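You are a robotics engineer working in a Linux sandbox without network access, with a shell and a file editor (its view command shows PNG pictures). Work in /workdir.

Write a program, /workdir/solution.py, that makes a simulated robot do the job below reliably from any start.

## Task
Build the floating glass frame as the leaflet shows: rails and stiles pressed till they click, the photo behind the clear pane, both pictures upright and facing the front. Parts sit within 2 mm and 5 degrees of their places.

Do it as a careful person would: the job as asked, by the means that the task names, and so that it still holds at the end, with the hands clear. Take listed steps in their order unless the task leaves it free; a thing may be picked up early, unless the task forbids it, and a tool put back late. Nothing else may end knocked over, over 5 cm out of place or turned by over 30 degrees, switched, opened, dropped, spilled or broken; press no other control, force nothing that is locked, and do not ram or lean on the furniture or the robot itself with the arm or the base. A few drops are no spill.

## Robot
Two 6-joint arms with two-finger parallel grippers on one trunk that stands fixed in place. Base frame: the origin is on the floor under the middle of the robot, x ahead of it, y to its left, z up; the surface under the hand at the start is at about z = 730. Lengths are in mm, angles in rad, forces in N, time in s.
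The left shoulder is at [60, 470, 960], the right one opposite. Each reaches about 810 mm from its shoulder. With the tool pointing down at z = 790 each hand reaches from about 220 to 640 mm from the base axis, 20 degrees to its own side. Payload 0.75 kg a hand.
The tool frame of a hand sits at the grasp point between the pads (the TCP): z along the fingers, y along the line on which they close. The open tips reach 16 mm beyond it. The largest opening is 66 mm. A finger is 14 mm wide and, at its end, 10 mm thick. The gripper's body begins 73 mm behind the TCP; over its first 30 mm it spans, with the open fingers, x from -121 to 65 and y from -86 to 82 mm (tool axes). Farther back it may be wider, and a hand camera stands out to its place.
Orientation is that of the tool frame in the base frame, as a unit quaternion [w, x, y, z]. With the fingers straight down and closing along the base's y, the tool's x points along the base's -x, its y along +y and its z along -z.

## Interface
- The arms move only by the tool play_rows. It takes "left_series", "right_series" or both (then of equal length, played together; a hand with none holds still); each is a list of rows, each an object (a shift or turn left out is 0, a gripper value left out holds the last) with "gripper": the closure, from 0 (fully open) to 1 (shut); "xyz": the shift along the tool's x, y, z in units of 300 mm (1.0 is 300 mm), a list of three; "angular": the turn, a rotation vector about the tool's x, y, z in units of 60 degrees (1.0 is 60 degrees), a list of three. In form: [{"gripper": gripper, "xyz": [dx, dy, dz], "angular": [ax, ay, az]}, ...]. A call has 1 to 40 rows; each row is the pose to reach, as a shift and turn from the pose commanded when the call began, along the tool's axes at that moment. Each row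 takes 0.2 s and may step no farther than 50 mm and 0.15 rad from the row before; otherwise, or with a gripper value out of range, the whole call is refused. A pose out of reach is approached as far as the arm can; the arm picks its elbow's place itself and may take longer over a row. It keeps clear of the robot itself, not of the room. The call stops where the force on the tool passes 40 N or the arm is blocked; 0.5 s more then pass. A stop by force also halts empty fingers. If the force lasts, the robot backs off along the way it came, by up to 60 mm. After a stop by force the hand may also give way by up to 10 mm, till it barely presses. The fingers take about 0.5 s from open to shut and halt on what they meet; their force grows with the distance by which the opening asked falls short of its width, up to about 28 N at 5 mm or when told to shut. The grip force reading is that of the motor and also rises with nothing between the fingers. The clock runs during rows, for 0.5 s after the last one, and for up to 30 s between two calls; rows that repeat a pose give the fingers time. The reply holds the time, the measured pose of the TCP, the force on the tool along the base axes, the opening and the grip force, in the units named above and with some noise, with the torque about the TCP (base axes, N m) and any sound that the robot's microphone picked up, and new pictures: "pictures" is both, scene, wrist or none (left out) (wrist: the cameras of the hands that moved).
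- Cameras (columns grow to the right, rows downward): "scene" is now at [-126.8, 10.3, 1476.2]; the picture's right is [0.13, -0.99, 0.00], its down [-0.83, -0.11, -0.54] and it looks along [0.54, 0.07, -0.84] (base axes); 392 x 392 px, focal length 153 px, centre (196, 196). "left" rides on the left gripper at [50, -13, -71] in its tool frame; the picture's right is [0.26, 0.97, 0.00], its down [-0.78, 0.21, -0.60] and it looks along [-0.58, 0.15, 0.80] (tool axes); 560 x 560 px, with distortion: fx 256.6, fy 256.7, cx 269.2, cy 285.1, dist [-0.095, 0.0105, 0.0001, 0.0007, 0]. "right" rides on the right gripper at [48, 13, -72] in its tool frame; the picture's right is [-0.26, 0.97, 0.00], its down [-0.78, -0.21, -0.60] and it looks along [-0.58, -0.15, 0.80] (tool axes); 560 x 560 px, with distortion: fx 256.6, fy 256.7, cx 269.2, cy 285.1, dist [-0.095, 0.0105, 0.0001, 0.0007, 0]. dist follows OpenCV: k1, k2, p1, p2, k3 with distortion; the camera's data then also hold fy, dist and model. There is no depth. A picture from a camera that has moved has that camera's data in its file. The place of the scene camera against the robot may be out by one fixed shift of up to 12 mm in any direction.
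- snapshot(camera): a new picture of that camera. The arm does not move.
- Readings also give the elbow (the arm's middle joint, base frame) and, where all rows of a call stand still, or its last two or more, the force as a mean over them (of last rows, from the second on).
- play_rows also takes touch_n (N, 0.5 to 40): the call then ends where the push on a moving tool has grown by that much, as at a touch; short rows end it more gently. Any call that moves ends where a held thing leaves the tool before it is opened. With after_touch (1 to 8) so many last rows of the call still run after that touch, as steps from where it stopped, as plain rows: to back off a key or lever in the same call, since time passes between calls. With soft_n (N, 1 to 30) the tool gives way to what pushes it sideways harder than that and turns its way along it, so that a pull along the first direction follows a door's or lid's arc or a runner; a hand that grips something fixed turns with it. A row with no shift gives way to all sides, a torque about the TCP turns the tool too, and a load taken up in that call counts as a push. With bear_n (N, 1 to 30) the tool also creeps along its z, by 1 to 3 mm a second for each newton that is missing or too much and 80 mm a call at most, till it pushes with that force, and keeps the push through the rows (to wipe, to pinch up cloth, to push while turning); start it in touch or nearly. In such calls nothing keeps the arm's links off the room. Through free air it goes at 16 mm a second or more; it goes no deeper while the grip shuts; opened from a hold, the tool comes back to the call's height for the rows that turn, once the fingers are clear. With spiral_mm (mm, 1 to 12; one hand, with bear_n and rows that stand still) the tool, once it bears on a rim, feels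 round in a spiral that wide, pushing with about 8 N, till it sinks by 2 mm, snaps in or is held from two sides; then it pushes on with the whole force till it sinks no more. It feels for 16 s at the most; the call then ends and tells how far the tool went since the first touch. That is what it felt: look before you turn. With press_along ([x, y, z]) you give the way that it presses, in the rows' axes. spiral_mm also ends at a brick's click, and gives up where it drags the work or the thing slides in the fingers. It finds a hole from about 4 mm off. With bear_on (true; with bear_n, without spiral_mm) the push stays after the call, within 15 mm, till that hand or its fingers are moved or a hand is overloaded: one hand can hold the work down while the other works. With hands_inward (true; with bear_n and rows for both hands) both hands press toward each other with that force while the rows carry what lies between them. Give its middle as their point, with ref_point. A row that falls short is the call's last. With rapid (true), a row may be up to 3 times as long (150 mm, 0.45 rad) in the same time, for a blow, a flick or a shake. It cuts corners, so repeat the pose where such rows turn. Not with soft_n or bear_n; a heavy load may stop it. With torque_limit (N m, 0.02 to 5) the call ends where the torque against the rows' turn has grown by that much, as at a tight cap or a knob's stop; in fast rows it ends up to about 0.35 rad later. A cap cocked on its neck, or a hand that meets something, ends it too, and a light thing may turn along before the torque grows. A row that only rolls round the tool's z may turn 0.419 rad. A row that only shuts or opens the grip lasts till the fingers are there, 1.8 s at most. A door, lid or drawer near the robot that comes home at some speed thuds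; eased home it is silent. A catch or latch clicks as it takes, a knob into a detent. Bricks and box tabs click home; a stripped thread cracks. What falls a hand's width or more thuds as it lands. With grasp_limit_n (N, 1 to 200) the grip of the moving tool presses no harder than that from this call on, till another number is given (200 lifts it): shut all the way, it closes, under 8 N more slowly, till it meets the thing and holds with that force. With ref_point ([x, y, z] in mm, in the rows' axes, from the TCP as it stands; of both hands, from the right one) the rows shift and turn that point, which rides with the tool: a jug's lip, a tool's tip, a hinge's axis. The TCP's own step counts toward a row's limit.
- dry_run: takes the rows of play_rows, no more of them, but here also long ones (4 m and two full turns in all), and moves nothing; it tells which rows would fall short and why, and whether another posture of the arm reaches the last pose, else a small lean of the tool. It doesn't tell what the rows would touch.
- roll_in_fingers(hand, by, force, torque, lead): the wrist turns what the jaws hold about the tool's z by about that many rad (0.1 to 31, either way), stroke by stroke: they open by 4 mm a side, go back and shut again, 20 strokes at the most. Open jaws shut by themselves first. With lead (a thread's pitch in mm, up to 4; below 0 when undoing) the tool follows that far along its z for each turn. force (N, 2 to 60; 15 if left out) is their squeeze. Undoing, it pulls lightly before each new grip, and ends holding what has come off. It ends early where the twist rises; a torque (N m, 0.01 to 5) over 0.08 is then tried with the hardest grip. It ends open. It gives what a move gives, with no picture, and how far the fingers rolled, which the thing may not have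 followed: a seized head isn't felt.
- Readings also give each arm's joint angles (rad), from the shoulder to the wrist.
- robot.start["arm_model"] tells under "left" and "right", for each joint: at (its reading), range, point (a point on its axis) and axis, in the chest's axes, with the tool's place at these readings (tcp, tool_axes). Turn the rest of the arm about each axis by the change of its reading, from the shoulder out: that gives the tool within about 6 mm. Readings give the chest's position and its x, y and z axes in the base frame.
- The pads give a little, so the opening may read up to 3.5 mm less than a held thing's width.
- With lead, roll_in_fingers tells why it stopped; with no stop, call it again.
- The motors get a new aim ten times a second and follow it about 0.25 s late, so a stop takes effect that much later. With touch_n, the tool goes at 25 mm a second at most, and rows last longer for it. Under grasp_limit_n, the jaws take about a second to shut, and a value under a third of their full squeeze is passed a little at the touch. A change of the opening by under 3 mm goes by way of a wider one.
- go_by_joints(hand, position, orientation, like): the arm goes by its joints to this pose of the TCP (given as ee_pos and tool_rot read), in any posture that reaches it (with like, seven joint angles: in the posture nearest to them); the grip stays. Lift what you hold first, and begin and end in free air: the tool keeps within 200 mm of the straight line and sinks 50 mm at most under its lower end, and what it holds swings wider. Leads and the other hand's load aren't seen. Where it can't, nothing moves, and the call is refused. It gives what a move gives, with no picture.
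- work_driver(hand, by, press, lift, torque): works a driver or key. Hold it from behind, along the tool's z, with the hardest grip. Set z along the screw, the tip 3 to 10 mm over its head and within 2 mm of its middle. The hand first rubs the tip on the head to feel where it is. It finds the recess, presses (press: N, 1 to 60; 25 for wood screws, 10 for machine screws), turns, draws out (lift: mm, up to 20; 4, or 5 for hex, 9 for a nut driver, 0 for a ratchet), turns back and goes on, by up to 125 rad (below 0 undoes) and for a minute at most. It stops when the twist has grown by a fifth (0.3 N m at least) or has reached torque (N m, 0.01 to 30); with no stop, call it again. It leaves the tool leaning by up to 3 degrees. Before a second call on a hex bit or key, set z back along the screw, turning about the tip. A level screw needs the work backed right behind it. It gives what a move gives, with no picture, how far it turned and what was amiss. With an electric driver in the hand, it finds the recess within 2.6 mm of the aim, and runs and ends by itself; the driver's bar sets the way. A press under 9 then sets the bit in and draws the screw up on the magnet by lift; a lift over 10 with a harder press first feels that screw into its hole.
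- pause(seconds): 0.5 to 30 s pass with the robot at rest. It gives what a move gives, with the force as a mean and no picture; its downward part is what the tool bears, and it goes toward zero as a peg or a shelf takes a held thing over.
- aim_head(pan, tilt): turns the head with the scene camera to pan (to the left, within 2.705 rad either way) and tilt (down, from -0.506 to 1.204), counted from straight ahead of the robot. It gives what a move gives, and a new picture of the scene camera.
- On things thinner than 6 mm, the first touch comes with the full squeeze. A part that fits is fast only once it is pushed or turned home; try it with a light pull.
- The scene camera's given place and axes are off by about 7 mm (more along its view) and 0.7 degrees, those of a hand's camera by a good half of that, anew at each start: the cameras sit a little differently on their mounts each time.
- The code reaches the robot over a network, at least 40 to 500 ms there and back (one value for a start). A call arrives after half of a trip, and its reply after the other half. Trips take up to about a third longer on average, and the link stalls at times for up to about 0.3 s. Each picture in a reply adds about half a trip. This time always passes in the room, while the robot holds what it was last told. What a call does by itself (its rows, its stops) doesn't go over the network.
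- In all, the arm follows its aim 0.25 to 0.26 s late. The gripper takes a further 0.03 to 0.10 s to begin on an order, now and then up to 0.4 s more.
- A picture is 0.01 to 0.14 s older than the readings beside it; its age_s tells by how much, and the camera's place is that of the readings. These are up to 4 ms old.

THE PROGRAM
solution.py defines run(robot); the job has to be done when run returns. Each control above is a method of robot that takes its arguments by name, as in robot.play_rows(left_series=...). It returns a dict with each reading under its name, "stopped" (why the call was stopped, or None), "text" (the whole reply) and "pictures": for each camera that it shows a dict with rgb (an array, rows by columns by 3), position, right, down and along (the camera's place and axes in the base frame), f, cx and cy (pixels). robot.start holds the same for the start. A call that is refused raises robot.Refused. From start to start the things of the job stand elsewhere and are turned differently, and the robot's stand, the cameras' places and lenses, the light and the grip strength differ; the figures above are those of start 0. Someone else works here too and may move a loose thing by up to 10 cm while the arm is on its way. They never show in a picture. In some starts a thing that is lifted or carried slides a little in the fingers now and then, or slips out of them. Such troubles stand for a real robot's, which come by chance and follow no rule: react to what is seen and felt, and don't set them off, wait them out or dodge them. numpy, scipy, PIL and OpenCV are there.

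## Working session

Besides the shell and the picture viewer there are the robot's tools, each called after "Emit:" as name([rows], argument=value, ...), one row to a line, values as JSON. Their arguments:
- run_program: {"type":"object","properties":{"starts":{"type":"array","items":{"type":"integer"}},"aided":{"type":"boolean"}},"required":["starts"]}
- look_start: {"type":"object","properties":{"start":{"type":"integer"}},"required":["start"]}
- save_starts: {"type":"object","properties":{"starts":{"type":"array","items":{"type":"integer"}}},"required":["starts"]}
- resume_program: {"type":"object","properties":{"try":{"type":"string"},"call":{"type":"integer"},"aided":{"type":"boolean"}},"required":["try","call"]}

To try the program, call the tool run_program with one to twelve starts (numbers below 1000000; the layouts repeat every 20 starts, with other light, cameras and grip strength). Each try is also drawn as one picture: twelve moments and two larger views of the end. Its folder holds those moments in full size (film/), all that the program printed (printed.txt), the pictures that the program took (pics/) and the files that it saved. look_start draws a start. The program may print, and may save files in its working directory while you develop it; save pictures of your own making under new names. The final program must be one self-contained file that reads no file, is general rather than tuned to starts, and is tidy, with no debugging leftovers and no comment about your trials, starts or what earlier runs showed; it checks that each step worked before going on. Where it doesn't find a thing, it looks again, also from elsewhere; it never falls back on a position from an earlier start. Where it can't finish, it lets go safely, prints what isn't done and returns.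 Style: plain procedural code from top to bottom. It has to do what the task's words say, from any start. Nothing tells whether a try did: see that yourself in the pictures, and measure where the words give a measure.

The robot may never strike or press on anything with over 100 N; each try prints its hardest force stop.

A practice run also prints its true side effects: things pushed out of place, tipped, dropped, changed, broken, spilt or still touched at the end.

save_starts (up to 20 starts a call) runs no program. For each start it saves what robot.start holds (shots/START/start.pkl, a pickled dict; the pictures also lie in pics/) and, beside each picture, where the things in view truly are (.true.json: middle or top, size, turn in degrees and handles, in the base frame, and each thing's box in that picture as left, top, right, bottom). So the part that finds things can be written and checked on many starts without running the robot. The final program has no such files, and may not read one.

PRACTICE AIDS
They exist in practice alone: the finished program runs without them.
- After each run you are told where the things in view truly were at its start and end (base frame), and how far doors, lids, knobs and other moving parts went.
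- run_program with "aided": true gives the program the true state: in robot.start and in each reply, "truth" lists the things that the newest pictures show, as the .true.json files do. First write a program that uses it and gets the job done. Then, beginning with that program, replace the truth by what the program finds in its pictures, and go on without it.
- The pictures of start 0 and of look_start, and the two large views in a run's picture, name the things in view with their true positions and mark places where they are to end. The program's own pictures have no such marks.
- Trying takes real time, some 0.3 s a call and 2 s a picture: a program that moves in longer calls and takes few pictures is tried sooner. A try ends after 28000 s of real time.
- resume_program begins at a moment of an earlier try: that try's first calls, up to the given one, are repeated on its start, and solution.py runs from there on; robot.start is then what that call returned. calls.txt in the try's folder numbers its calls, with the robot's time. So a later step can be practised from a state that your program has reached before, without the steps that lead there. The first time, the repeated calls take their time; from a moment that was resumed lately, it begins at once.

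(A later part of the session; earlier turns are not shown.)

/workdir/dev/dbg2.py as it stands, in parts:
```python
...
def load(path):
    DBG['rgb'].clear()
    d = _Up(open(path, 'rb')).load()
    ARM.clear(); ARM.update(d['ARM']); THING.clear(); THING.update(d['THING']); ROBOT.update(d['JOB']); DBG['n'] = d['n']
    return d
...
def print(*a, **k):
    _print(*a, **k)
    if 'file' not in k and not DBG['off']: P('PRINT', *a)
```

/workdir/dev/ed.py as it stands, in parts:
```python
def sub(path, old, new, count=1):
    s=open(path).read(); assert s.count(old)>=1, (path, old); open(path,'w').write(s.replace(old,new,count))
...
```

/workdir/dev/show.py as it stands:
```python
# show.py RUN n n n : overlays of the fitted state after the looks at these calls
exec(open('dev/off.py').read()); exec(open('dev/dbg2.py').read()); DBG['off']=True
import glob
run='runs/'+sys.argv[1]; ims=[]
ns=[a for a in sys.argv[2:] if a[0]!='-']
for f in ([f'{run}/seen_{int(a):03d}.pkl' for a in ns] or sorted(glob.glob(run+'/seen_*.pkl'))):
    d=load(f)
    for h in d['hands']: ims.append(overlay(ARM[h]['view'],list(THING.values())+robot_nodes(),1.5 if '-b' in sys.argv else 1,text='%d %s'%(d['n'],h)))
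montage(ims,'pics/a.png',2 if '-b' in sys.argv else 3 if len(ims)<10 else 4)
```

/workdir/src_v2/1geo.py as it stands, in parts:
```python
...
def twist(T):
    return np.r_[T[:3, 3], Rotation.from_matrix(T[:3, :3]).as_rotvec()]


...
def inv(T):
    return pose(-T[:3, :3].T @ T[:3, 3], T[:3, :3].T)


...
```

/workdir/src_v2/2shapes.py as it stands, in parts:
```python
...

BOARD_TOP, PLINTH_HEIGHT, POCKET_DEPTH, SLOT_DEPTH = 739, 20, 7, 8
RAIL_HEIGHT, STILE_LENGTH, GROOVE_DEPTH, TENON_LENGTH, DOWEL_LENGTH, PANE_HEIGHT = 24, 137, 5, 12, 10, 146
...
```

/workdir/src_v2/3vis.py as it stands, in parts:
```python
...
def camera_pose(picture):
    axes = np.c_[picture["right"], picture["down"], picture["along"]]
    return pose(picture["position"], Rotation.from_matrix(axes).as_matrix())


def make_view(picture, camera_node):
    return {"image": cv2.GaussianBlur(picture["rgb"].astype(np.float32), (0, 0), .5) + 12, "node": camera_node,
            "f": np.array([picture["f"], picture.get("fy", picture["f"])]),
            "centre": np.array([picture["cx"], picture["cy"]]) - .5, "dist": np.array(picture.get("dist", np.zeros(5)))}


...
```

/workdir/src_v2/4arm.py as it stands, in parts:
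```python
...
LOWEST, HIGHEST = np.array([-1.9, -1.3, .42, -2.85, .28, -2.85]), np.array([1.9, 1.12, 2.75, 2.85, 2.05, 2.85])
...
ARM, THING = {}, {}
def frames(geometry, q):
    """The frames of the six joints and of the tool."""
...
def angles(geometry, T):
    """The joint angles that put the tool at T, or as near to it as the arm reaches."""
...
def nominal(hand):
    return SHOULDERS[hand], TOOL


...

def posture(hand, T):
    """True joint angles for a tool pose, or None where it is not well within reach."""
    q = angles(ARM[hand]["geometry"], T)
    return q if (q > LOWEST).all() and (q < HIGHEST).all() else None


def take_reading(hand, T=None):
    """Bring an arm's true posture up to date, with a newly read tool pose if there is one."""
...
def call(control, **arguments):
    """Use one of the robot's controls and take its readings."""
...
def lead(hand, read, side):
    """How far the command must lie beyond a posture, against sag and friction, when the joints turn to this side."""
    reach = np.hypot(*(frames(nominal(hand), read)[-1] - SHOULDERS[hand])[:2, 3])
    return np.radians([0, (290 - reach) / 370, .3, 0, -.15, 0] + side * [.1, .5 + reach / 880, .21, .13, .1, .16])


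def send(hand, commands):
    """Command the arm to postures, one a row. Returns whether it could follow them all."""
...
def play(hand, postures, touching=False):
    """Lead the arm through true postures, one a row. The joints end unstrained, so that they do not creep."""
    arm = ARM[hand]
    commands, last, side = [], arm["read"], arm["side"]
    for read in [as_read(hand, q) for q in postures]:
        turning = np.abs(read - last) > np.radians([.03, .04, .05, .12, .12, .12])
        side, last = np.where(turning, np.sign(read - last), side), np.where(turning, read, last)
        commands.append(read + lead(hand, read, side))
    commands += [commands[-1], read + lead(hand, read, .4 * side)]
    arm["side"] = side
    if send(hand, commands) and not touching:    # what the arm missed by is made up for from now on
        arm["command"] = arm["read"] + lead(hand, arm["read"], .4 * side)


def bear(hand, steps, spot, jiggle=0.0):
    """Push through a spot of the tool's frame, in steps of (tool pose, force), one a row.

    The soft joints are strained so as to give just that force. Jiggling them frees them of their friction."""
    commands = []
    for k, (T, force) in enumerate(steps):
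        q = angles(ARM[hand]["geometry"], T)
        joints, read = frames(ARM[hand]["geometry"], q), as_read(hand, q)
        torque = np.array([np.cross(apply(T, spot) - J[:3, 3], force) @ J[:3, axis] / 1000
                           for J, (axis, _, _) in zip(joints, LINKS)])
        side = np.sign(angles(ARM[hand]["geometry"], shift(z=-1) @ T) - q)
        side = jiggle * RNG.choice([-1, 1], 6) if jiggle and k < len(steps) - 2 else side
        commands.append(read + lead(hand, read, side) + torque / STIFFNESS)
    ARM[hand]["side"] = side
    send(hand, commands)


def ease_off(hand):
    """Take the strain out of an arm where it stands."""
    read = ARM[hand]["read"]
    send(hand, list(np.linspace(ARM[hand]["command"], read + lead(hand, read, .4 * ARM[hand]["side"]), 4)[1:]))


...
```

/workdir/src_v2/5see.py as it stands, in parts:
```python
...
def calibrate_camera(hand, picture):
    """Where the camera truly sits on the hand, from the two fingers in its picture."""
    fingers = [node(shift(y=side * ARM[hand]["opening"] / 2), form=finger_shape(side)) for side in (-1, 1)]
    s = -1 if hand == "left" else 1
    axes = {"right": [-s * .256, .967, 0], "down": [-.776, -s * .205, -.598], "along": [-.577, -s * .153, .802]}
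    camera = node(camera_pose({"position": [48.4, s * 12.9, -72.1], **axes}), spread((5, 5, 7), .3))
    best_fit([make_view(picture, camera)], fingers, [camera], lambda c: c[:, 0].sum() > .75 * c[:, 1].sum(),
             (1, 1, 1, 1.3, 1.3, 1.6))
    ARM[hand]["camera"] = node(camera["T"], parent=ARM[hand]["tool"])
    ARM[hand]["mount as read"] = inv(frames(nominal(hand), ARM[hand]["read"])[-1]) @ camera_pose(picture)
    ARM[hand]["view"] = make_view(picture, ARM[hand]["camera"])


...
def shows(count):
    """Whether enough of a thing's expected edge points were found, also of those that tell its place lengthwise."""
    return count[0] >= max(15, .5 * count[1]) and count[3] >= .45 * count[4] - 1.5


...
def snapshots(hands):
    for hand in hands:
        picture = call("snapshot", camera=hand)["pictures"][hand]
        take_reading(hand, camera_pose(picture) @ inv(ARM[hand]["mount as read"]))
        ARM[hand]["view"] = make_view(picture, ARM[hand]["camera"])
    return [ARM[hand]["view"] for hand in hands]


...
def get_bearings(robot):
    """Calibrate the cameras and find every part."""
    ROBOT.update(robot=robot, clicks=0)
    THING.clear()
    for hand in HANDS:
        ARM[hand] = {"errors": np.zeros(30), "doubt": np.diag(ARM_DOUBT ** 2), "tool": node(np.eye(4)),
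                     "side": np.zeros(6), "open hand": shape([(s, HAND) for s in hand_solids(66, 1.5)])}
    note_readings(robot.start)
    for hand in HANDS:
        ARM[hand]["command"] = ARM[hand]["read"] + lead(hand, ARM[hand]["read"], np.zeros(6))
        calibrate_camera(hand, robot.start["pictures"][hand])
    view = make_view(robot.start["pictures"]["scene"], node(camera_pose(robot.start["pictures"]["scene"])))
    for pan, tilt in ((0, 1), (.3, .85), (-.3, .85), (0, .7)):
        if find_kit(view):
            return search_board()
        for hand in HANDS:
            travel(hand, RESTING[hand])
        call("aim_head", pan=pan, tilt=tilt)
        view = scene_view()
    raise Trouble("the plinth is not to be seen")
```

```bash
cd /workdir && cat > dev/e8.py <<'EOF'
exec(open('dev/off.py').read())
import glob
for r in sorted(glob.glob('runs/022_*')):
    D=pickle.load(open(r+'/D.pkl','rb')); print(r)
    for a in range(0,len(D),106):
        S=D[a:a+106]; h=S[0][0]
        e=np.array([np.degrees(c-q) for _,_,_,c,q in S])
        up=np.r_[10:18,68:78]; dn=np.r_[38:48]
        F=[frames(nominal(h),q)[-1] for *_,q in S]
        print(' ',h[0],'mid',(e[up].mean(0)+e[dn].mean(0))/2,'half',(e[up].mean(0)-e[dn].mean(0))/2,'model mid',np.degrees(lead(h,S[0][4],np.zeros(6)))[[1,2,4]],'half',np.degrees(lead(h,S[0][4],np.ones(6))-lead(h,S[0][4],np.zeros(6)))[1])
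        for tag in ('forth','slow'):
            k=[i for i,s in enumerate(S) if s[1]==tag]; d=np.array([np.r_[F[i][:3,3],np.degrees(twist(F[i]@inv(F[k[0]]))[3:])] for i in k])
            print('      ',tag,'sd',d.std(0,ddof=1),end='')
        k=[1,2,3,19,20,21,49,50,51,79,80,81]; d=np.array([np.r_[F[i][:3,3]-F[i-1][:3,3],np.degrees(twist(F[i]@inv(F[i-1]))[3:])] for i in k]); print(' hold',np.sqrt((d**2).mean(0)))
EOF
python dev/e8.py | sed 's/  */ /g'
```

```text
runs/022_start0
 l mid [ 0.04 -1.35 0.51 0.16 0.09 -0.18] half [ 0.17 1.36 0.08 0.08 0.27 -0.03] model mid [-0.78 0.3 -0.15] half 1.1577719757692921
 forth sd [0.66 0.91 0.93 0.14 0.1 0.1 ] slow sd [0.79 0.57 0.83 0.07 0.14 0.1 ] hold [0.15 0.11 0.39 0.07 0.08 0.06]
 l mid [ 0.21 -1.12 0.36 -0.17 0.11 0.15] half [ 0.11 1.37 -0.1 0.08 0.19 -0.01] model mid [-0.96 0.3 -0.15] half 1.234599194281936
 forth sd [1.68 0.4 2.96 0.29 0.32 0.15] slow sd [0.35 0.62 3.96 0.2 0.34 0.1 ] hold [0.07 0.07 0.27 0.05 0.05 0.05]
 r mid [-0.15 -1.05 0.39 0.09 0. 0.13] half [ 0.11 1.22 0.2 0.19 0.12 -0. ] model mid [-0.78 0.3 -0.15] half 1.1576112701624175
 forth sd [0.91 0.92 1.4 0.2 0.33 0.15] slow sd [0.88 0.51 1.41 0.15 0.28 0.15] hold [0.1 0.12 0.38 0.05 0.09 0.05]
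 r mid [-0.28 -0.79 -0.48 0.06 0.47 0.31] half [ 0.13 1.34 0.11 0.14 0.04 -0.02] model mid [-0.97 0.3 -0.15] half 1.2367533340315546
 forth sd [1.42 0.48 1.38 0.24 0.24 0.05] slow sd [0.4 0.44 0.86 0.15 0.15 0.05] hold [0.13 0.1 0.28 0.02 0.07 0.09]
runs/022_start14
 l mid [ 0.02 -0.95 0.49 0.09 -0.12 0.21] half [ 0.19 1.2 0.03 0.11 0.25 -0.07] model mid [-0.78 0.3 -0.15] half 1.1562437032362216
 forth sd [1.72 1.03 1.22 0.1 0.13 0.09] slow sd [0.69 0.65 1.06 0.08 0.18 0.13] hold [0.09 0.08 0.24 0.05 0.07 0.07]
 l mid [-0.07 -0.77 -0.03 0.12 0.25 -0.34] half [ 0.13 1.17 0.04 0.12 0.06 -0.08] model mid [-0.96 0.3 -0.15] half 1.2350643085517157
 forth sd [1.71 1.31 3.18 0.2 0.22 0.09] slow sd [0.62 0.49 1.85 0.31 0.17 0.14] hold [0.19 0.18 0.38 0.07 0.07 0.05]
 r mid [-0.11 -1.09 0.07 -0.1 0.16 0.29] half [0.08 1.21 0.15 0.12 0.14 0.04] model mid [-0.78 0.3 -0.15] half 1.1581753535123251
 forth sd [1.06 1.23 1.06 0.1 0.07 0.12] slow sd [0.95 0.67 1.64 0.07 0.23 0.07] hold [0.12 0.11 0.36 0.07 0.06 0.04]
 r mid [-0.02 -1.01 -0.31 -0.41 0.21 0.58] half [0.08 1.28 0. 0.08 0.11 0.03] model mid [-0.97 0.3 -0.15] half 1.2362201477061259
 forth sd [2.49 1.07 2.02 0.15 0.22 0.07] slow sd [0.86 0.52 2.31 0.22 0.23 0.11] hold [0.06 0.18 0.36 0.05 0.06 0.06]
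runs/022_start21
 l mid [ 0.28 -1.26 0.66 0.11 0.14 -0.25] half [0.13 1.12 0.12 0.08 0.05 0.03] model mid [-0.77 0.3 -0.15] half 1.1534405130784529
 forth sd [1.73 1.69 2.45 0.27 0.26 0.11] slow sd [0.52 0.77 1.07 0.16 0.13 0.17] hold [0.1 0.11 0.28 0.05 0.06 0.04]
 l mid [ 0.3 -0.66 -0.29 0.04 0.27 0.01] half [ 0.12 1.02 0.26 0.16 -0.06 -0.09] model mid [-0.97 0.3 -0.15] half 1.23768842144099
 forth sd [2.23 2.15 4.24 0.22 0.36 0.11] slow sd [0.49 1.01 1.57 0.08 0.15 0.18] hold [0.1 0.07 0.25 0.03 0.05 0.02]
 r mid [ 0.24 -1.11 0.18 -0.19 0.02 0.45] half [0.07 1.21 0.13 0.13 0.21 0.05] model mid [-0.78 0.3 -0.15] half 1.1560925627758267
 forth sd [0.75 1.05 0.77 0.07 0.14 0.19] slow sd [0.95 1.13 1.34 0.14 0.27 0.19] hold [0.11 0.09 0.26 0.04 0.05 0.05]
 r mid [-0.04 -0.84 -0.04 -0.1 0.23 0.19] half [ 0.1 1.4 -0.06 0.07 0.15 0.07] model mid [-0.96 0.3 -0.15] half 1.2344858914869559
 forth sd [1.81 1.03 2.58 0.28 0.21 0.1 ] slow sd [0.6 0.52 1.26 0.15 0.17 0.15] hold [0.16 0.14 0.32 0.1 0.06 0.04]
runs/022_start24
 l mid [ 0.31 -0.9 0.41 -0.2 0.24 0.2 ] half [0.14 1.11 0.15 0.13 0.16 0.01] model mid [-0.78 0.3 -0.15] half 1.1576116825300475
 forth sd [0.51 1.07 1.64 0.11 0.15 0.1 ] slow sd [0.38 0.3 0.77 0.14 0.08 0.15] hold [0.08 0.11 0.41 0.03 0.07 0.05]
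 l mid [ 0.17 -1.41 0.83 -0.17 -0.18 0.1 ] half [0.13 1.18 0.09 0.1 0.09 0.04] model mid [-0.97 0.3 -0.15] half 1.2353326993402427
 forth sd [0.35 0.93 1.04 0.12 0.18 0.11] slow sd [0.63 0.43 0.55 0.07 0.1 0.24] hold [0.09 0.12 0.28 0.03 0.04 0.08]
 r mid [-0.13 -0.85 0.17 0.02 0.12 0.32] half [0.12 1.22 0.12 0.1 0.11 0.08] model mid [-0.78 0.3 -0.15] half 1.1575300581540233
 forth sd [0.79 0.98 1.74 0.2 0.22 0.18] slow sd [0.32 0.71 0.82 0.13 0.18 0.09] hold [0.08 0.13 0.21 0.04 0.05 0.06]
 r mid [ 0. -1.14 0.18 -0.12 -0.04 0.16] half [ 0.11 1.3 -0.01 0.07 0.16 0.04] model mid [-0.96 0.3 -0.15] half 1.2337065997273509
 forth sd [0.83 0.48 1.31 0.13 0.13 0.15] slow sd [0.5 0.33 1.99 0.26 0.26 0.07] hold [0.09 0.1 0.33 0.05 0.04 0.05]
```

```bash
cd /workdir && for r in runs/021_*; do echo $r; grep -E "heard|BEGIN push|RESULT push|BEGIN let" $r/log.txt | sed -E 's/  */ /g; s/ at \[[^]]*\]//; s/ op [0-9.]+//; s/ [0-9]+s\]/]/; s/BEGIN push_home/>/; s/RESULT push_home [a-z]+( rail| stile| pane)?/</; s/BEGIN let_go.*/go/' | tr '\n' ' ' | cut -c1-1500; echo; done
```

```text
runs/021_start21
[89] r 19 F [-9.7, -9.3, 9.8] ['heard: snap']  [91] > bottom rail [-1 -1] [110] r 9 F [1.7, 0.7, 0.8] ['heard: pop']  [112] < False [152] > bottom rail [-1 -1] [176] < False [213] > bottom rail [-1 1] [214] r 9 F [0.4, -1.2, 3.6] ['heard: snap']  [216] < True [216] go [298] l 19 F [-3.0, 5.1, 6.9] ['heard: snap']  [300] > first stile [-1 1] [321] < True [321] go [380] r 19 F [-3.6, -3.0, 6.9] ['heard: snap']  [382] > second stile [1 1] [403] < True [403] go [444] > photo pane [1 1] [466] < False [515] > photo pane [1 1] [534] < True [534] go [573] > clear pane [1 1] [591] < False [608] > clear pane [ 1 -1] [626] < False [669] > clear pane [ 1 -1] [694] l 9 F [-0.8, -0.2, 4.4] ['heard: pop']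  [696] < False [723] l 5 F [5.3, -4.3, 0.3] ['heard: snap']  [726] > clear pane [1 1] [744] < False [755] > clear pane [ 1 -1] [773] < False [813] > clear pane [ 1 -1] [834] < False 

runs/021_start23
[40] > bottom rail [-1 1] [41] l 9 F [-6.4, 7.3, 7.4] ['heard: snap']  [43] < True [43] go [97] > first stile [ 1 -1] [98] l 9 F [1.0, 0.3, 5.4] ['heard: snap']  [100] < True [100] go [224] > second stile [ 1 -1] [225] r 9 F [-5.9, -9.6, 8.5] ['heard: snap']  [227] < True [227] go [254] > photo pane [1 1] [279] < True [279] go [327] > clear pane [ 1 -1] [342] < True [342] go [397] > top rail [1 1] [398] l 9 F [2.3, -0.1, 11.6] ['heard: snap']  [400] < True [400] go [439] > backdrop [-1 1] [442] < True [442] go 

runs/021_start24
[69] l 19 F [-9.1, 8.8, 14.5] ['heard: snap']  [71] > bottom rail [-1 1] [72] l 9 F [-2.9, 2.0, 7.4] ['heard: pop']  [90] l 8 F [-11.0, 6.7, 0.0] ['heard: pop']  [92] < False [124] l 19 F [-0.6, 2.6, 7.8] ['heard: snap']  [126] > bottom rail [-1 1] [145] l 8 F [-4.5, 3.7, 1.8] ['heard: pop']  [147] < False [197] l 19 F [-1.1, 2.6, 9.3] ['heard: snap']  [199] > bottom rail [-1 1] [220] < True [220] go [309] > first stile [ 1 -1] [310] l 9 F [-2.8, 3.1, 8.1] ['heard: snap']  [312] < True [312] go [354] r 19 F [-2.4, -5.1, 5.7] ['heard: snap']  [356] > second stile [-1 -1] [377] < True [377] go [417] > photo pane [1 1] [433] < True [433] go [487] > clear pane [ 1 -1] [508] < False [531] > clear pane [1 1] [549] < False [598] > clear pane [ 1 -1] [616] < True [616] go [672] l 5 F [-10.7, 5.7, 5.2] ['heard: snap']  [675] > top rail [1 1] [696] < True [696] go [842] > backdrop [-1 1] [845] < True [845] go 

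runs/021_start26
[44] l 19 F [-3.2, 3.2, 5.0] ['heard: snap']  [46] > bottom rail [-1 1] [67] < True [67] go [133] l 19 F [-3.6, 4.5, 9.4] ['heard: snap']  [135] > first stile [-1 -1] [156] < True [156] go [215] r 19 F [0.0, -1.0, 4.5] ['heard: snap']  [217] > second stile [-1 -1] [240] < True [240] go 

runs/021_start28
[43] l 19 F [0.8, -0.7, 4.7] ['heard: snap']  [45] > bottom rail [-1 1] [66] < True [66] go 

runs/021_start30
[45] l 19 F [-2.3, 4.0, 6.3] ['heard: snap']  [47] > bottom rail [-1 1] [68] < True [68] go [122] > first stile [1 1] [123] l 9 F [-6.3, 6.1, 9.3] ['heard: snap']  [125] < True [125] go [220] r 19 F [-1.9, -2.0, 1.1] ['heard: snap']  [222] > second stile [1 1] [243] < True [243] go [283] > photo pane [1 1] [302] < True [302] go [436] > clear pane [ 1 -1] [463] < True [463] go [643] r 5 F [1.2, 1.0, 12.3] ['heard: snap']  [646] > top rail [1 1] [667] < True [667] go 

runs/021_start31
[32] l 19 F [-0.1, 1.3, 6.2] ['heard: snap']  [34] > bottom rail [-1 1] [55] < True [55] go [108] > first stile [ 1 -1] [109] l 9 F [-3.2, 2.3, 6.7] ['heard: snap']  [111] < True [111] go [267] > second stile [-1 -1] [268] r 9 F [-4.5, -5.1, 4.7] ['heard: snap']  [270] < True [270] go [298] > photo pane [1 1] [320] < True [320] go [378] > clear pane [ 1 -1] [393] < True [393] go [470] > top rail [ 1 -1] [494] < True [494] go [531] > backdrop [-1 -1] [534] < True [534] go 

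runs/021_start34
[79] r 19 F [-3.7, -4.0, 4.9] ['heard: snap']  [81] > bottom rail [-1 -1] [102] < True [102] go 
```

```bash
cd /workdir && ./lg 021_start34 36 62 'innov|miss|moved' | cut -c1-200; python dev/show.py 021_start34 46 48 -b
```

```text
[36 123s] r 1 at [365.75 -52.26 765.64] F [1.5, 1.4, -0.9] op 26.9 
[37 126s] r 8 at [364.29 -53.76 796.35] F [-1.5, -1.9, -2.8] op 26.9 
[38 126s] LOOK ['right'] ['bottom rail'] 0.6s plinth 78/80 board 1/13 bottom 139/149(21/30) first 114/117 second 52/85 top ra 37/44
[38 126s] CHECKPOINT held bottom rail
[38 126s] BEGIN carry_over bottom rail
[39 130s] r 8 at [456.85 -47.47 814.2] F [-5.5, -5.4, -0.2] op 26.9 
[40 132s] l 1 at [325.62 437.01 1097.12] F [1.5, 0.1, 1.5] op 66.0 
[41 143s] l 18 at [346.88 24.5 934.34] F [-1.3, 4.7, -0.6] op 66.0 
[43 143s] LOOK ['left', 'right'] ['bottom rail'] 1.4s plinth 259/301 board 22/37 photo 171/173 clear 12/16 backdr 66/71 bottom 277/285(57/64) first 233/234 second 148/172 top ra 61/95
[43 143s] REL bottom rail low [4.6 0.2 34.6] z [34.6 36.7 36.7] rot [0.9 -0.1 0.] seat [0. 0. 0.] plinth [481. -43.5]
[43 143s] RESULT carry_over bottom rail [array([-1, -1]), array([-1, 1])]
[43 143s] BEGIN enter bottom rail [-1 -1]
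[44 148s] r 6 at [456.36 -44.87 794.14] F [2.7, 3.0, -1.6] op 26.9 
[46 148s] LOOK ['left', 'right'] ['bottom rail'] 1.0s plinth 252/311 board 21/36 photo 163/163 clear 9/13 backdr 28/28 bottom 231/236(55/57) first 237/237 second 151/169 top ra 56/89
[48 148s] LOOK ['left', 'right'] ['plinth'] 5.2s plinth 251/311(34/82) board 20/35 photo 161/161 clear 8/11 backdr 28/28 bottom 240/251 first 239/239 second 149/167 top ra 54/89
[48 148s] PRINT the plinth is not where it was; trying again
[49 159s] l 3 at [347.4 21.15 937.39] F [-0.3, -0.8, 0.3] op 66.0 
[50 160s] r 3 at [456.43 -44.46 796.84] F [2.0, 2.1, -2.4] op 26.9 
[51 165s] l 18 at [329.41 436.08 1094.73] F [1.6, -0.7, 1.3] op 66.0 
[52 172s] r 27 at [324.34 -429.53 1093.77] F [2.7, 0.2, 2.1] op 26.9 
[53 172s] CHECKPOINT held bottom rail
[53 172s] BEGIN carry_over bottom rail
[54 186s] r 31 at [457.05 -52.56 805.92] F [3.2, 2.7, 0.1] op 26.9 
[55 196s] l 19 at [335.43 58.88 858.63] F [-1.2, 2.7, 1.7] op 66.0 
[57 196s] LOOK ['left', 'right'] ['bottom rail'] 1.1s plinth 243/309 board 14/31 photo 138/138 backdr 38/39 bottom 282/305(70/78) first 158/158 second 78/99 top ra 48/87
[57 196s] REL bottom rail low [2.5 -4.5 22.5] z [22.6 24.7 24.8] rot [-0.9 -0.1 -0.1] seat [0. 0. 0.] plinth [481.3 -43.9]
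[57 196s] RESULT carry_over bottom rail [array([-1, -1]), array([-1, 1])]
[57 196s] BEGIN enter bottom rail [-1 -1]
[58 201s] r 7 at [454.55 -45.64 796.64] F [4.2, 2.4, -1.8] op 26.9 
[60 201s] LOOK ['left', 'right'] ['bottom rail'] 0.5s plinth 197/275 board 20/36 photo 134/140 backdr 33/36 bottom 252/265(76/76) first 167/168 second 71/90 top ra 54/88
[62 201s] LOOK ['left', 'right'] ['plinth'] 4.5s plinth 200/278(34/82) board 20/36 photo 135/138 backdr 34/37 bottom 252/265 first 171/171 second 77/95 top ra 52/88
[62 201s] PRINT the plinth is not where it was; trying again
```

View /workdir/pics/a.png

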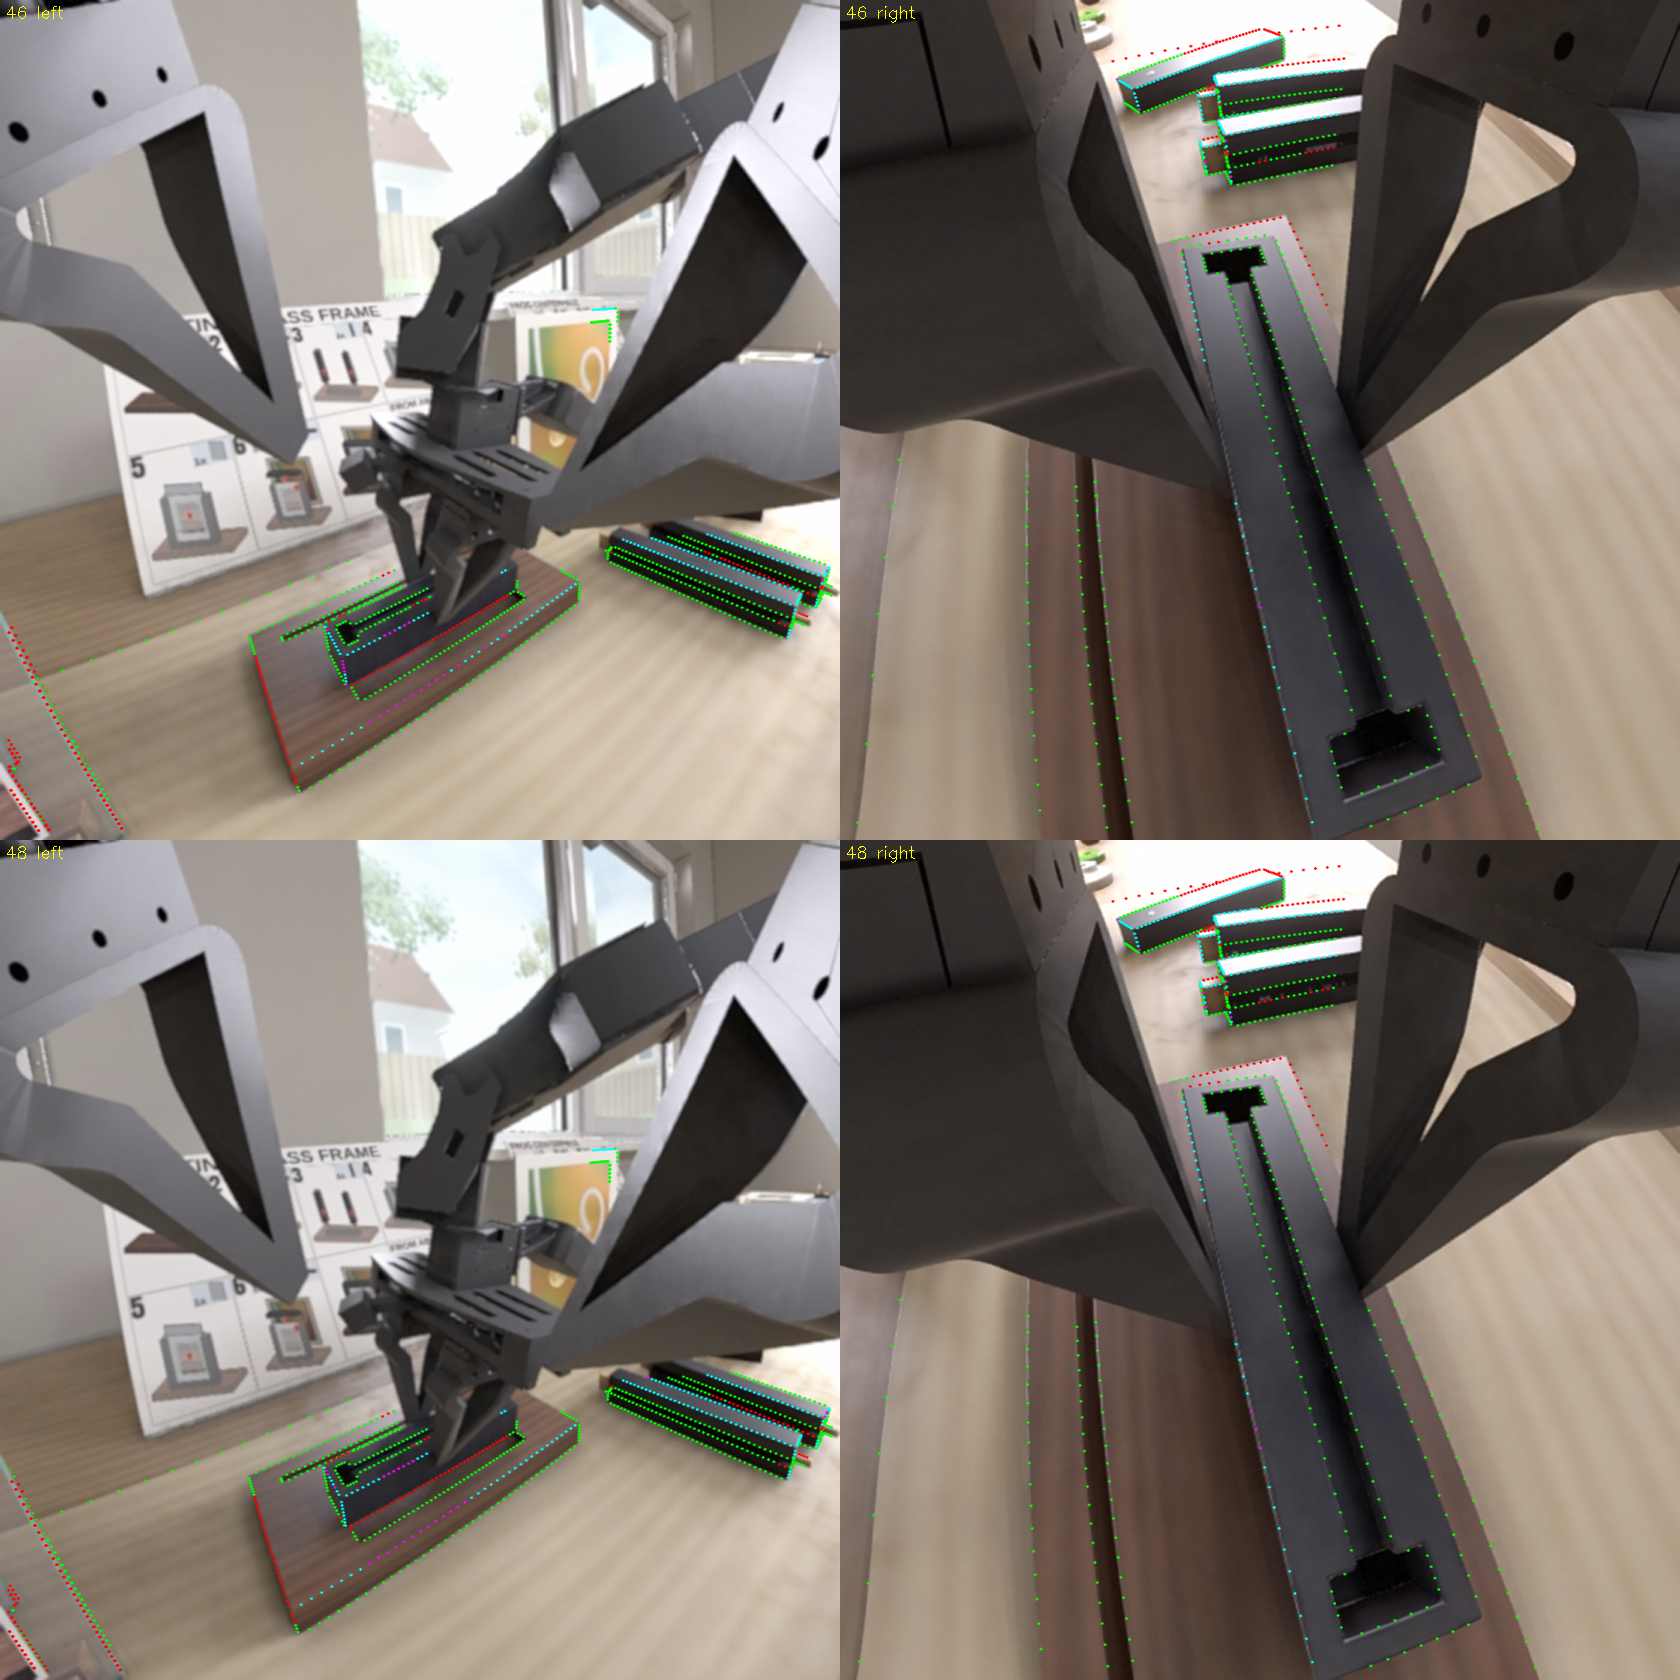

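```bash
cd /workdir && cat dev/ed.py
python - <<'EOF'
exec(open('dev/ed.py').read())
sub('src/2shapes.py','POCKET_DEPTH, SLOT_DEPTH = 739, 20, 7, 8','POCKET_DEPTH, SLOT_DEPTH = 739, 20, 7, 14')
sub('src/4arm.py','''def posture(hand, T):
    """True joint angles for a tool pose, or None where it is not well within reach."""
    q = angles(ARM[hand]["geometry"], T)
    return q if (q > LOWEST).all() and (q < HIGHEST).all() else None
''','''def posture(hand, T, leeway=0.0):
    """True joint angles for a tool pose, or None where it is not well within reach."""
    q = angles(ARM[hand]["geometry"], T)
    return q if (q > LOWEST - leeway).all() and (q < HIGHEST + leeway).all() else None
''')
sub('src/4arm.py','''    commands += [commands[-1], read + lead(hand, read, .4 * side)]
    arm["side"] = side
    if send(hand, commands) and not touching:    # what the arm missed by is made up for from now on
        arm["command"] = arm["read"] + lead(hand, arm["read"], .4 * side)
''','''    arm["side"] = .4 * np.sign(side)
    commands += [commands[-1], read + lead(hand, read, arm["side"])]
    if send(hand, commands) and not touching:    # what the arm missed by is made up for from now on
        arm["command"] = arm["read"] + lead(hand, arm["read"], arm["side"])
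''')
sub('src/4arm.py','''    ARM[hand]["side"] = side
    send(hand, commands)
''','''    ARM[hand]["side"] = .4 * side
    send(hand, commands)
''')
sub('src/4arm.py','read + lead(hand, read, .4 * ARM[hand]["side"]), 4)','read + lead(hand, read, ARM[hand]["side"]), 4)')
sub('src/5see.py','''    ARM[hand]["mount as read"] = inv(frames(nominal(hand), ARM[hand]["read"])[-1]) @ camera_pose(picture)
''','')
sub('src/5see.py','''        picture = call("snapshot", camera=hand)["pictures"][hand]
        take_reading(hand, camera_pose(picture) @ inv(ARM[hand]["mount as read"]))
        ARM[hand]["view"] = make_view(picture, ARM[hand]["camera"])
''','''        ARM[hand]["view"] = make_view(call("snapshot", camera=hand)["pictures"][hand], ARM[hand]["camera"])
''')
sub('src/5see.py','count[3] >= .45 * count[4] - 1.5','count[3] >= min(.45 * count[4] - 3, 20)')
sub('src/5see.py','ROBOT.update(robot=robot, clicks=0)','ROBOT.update(robot=robot, clicks=0, setbacks=0)')
EOF
```

```text
def sub(path, old, new, count=1):
    s=open(path).read(); assert s.count(old)>=1, (path, old); open(path,'w').write(s.replace(old,new,count))
def between(path, a, b, new):
    s=open(path).read(); i=s.index(a); j=s.index(b,i+1) if b else len(s); open(path,'w').write(s[:i]+new+s[j:])
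```

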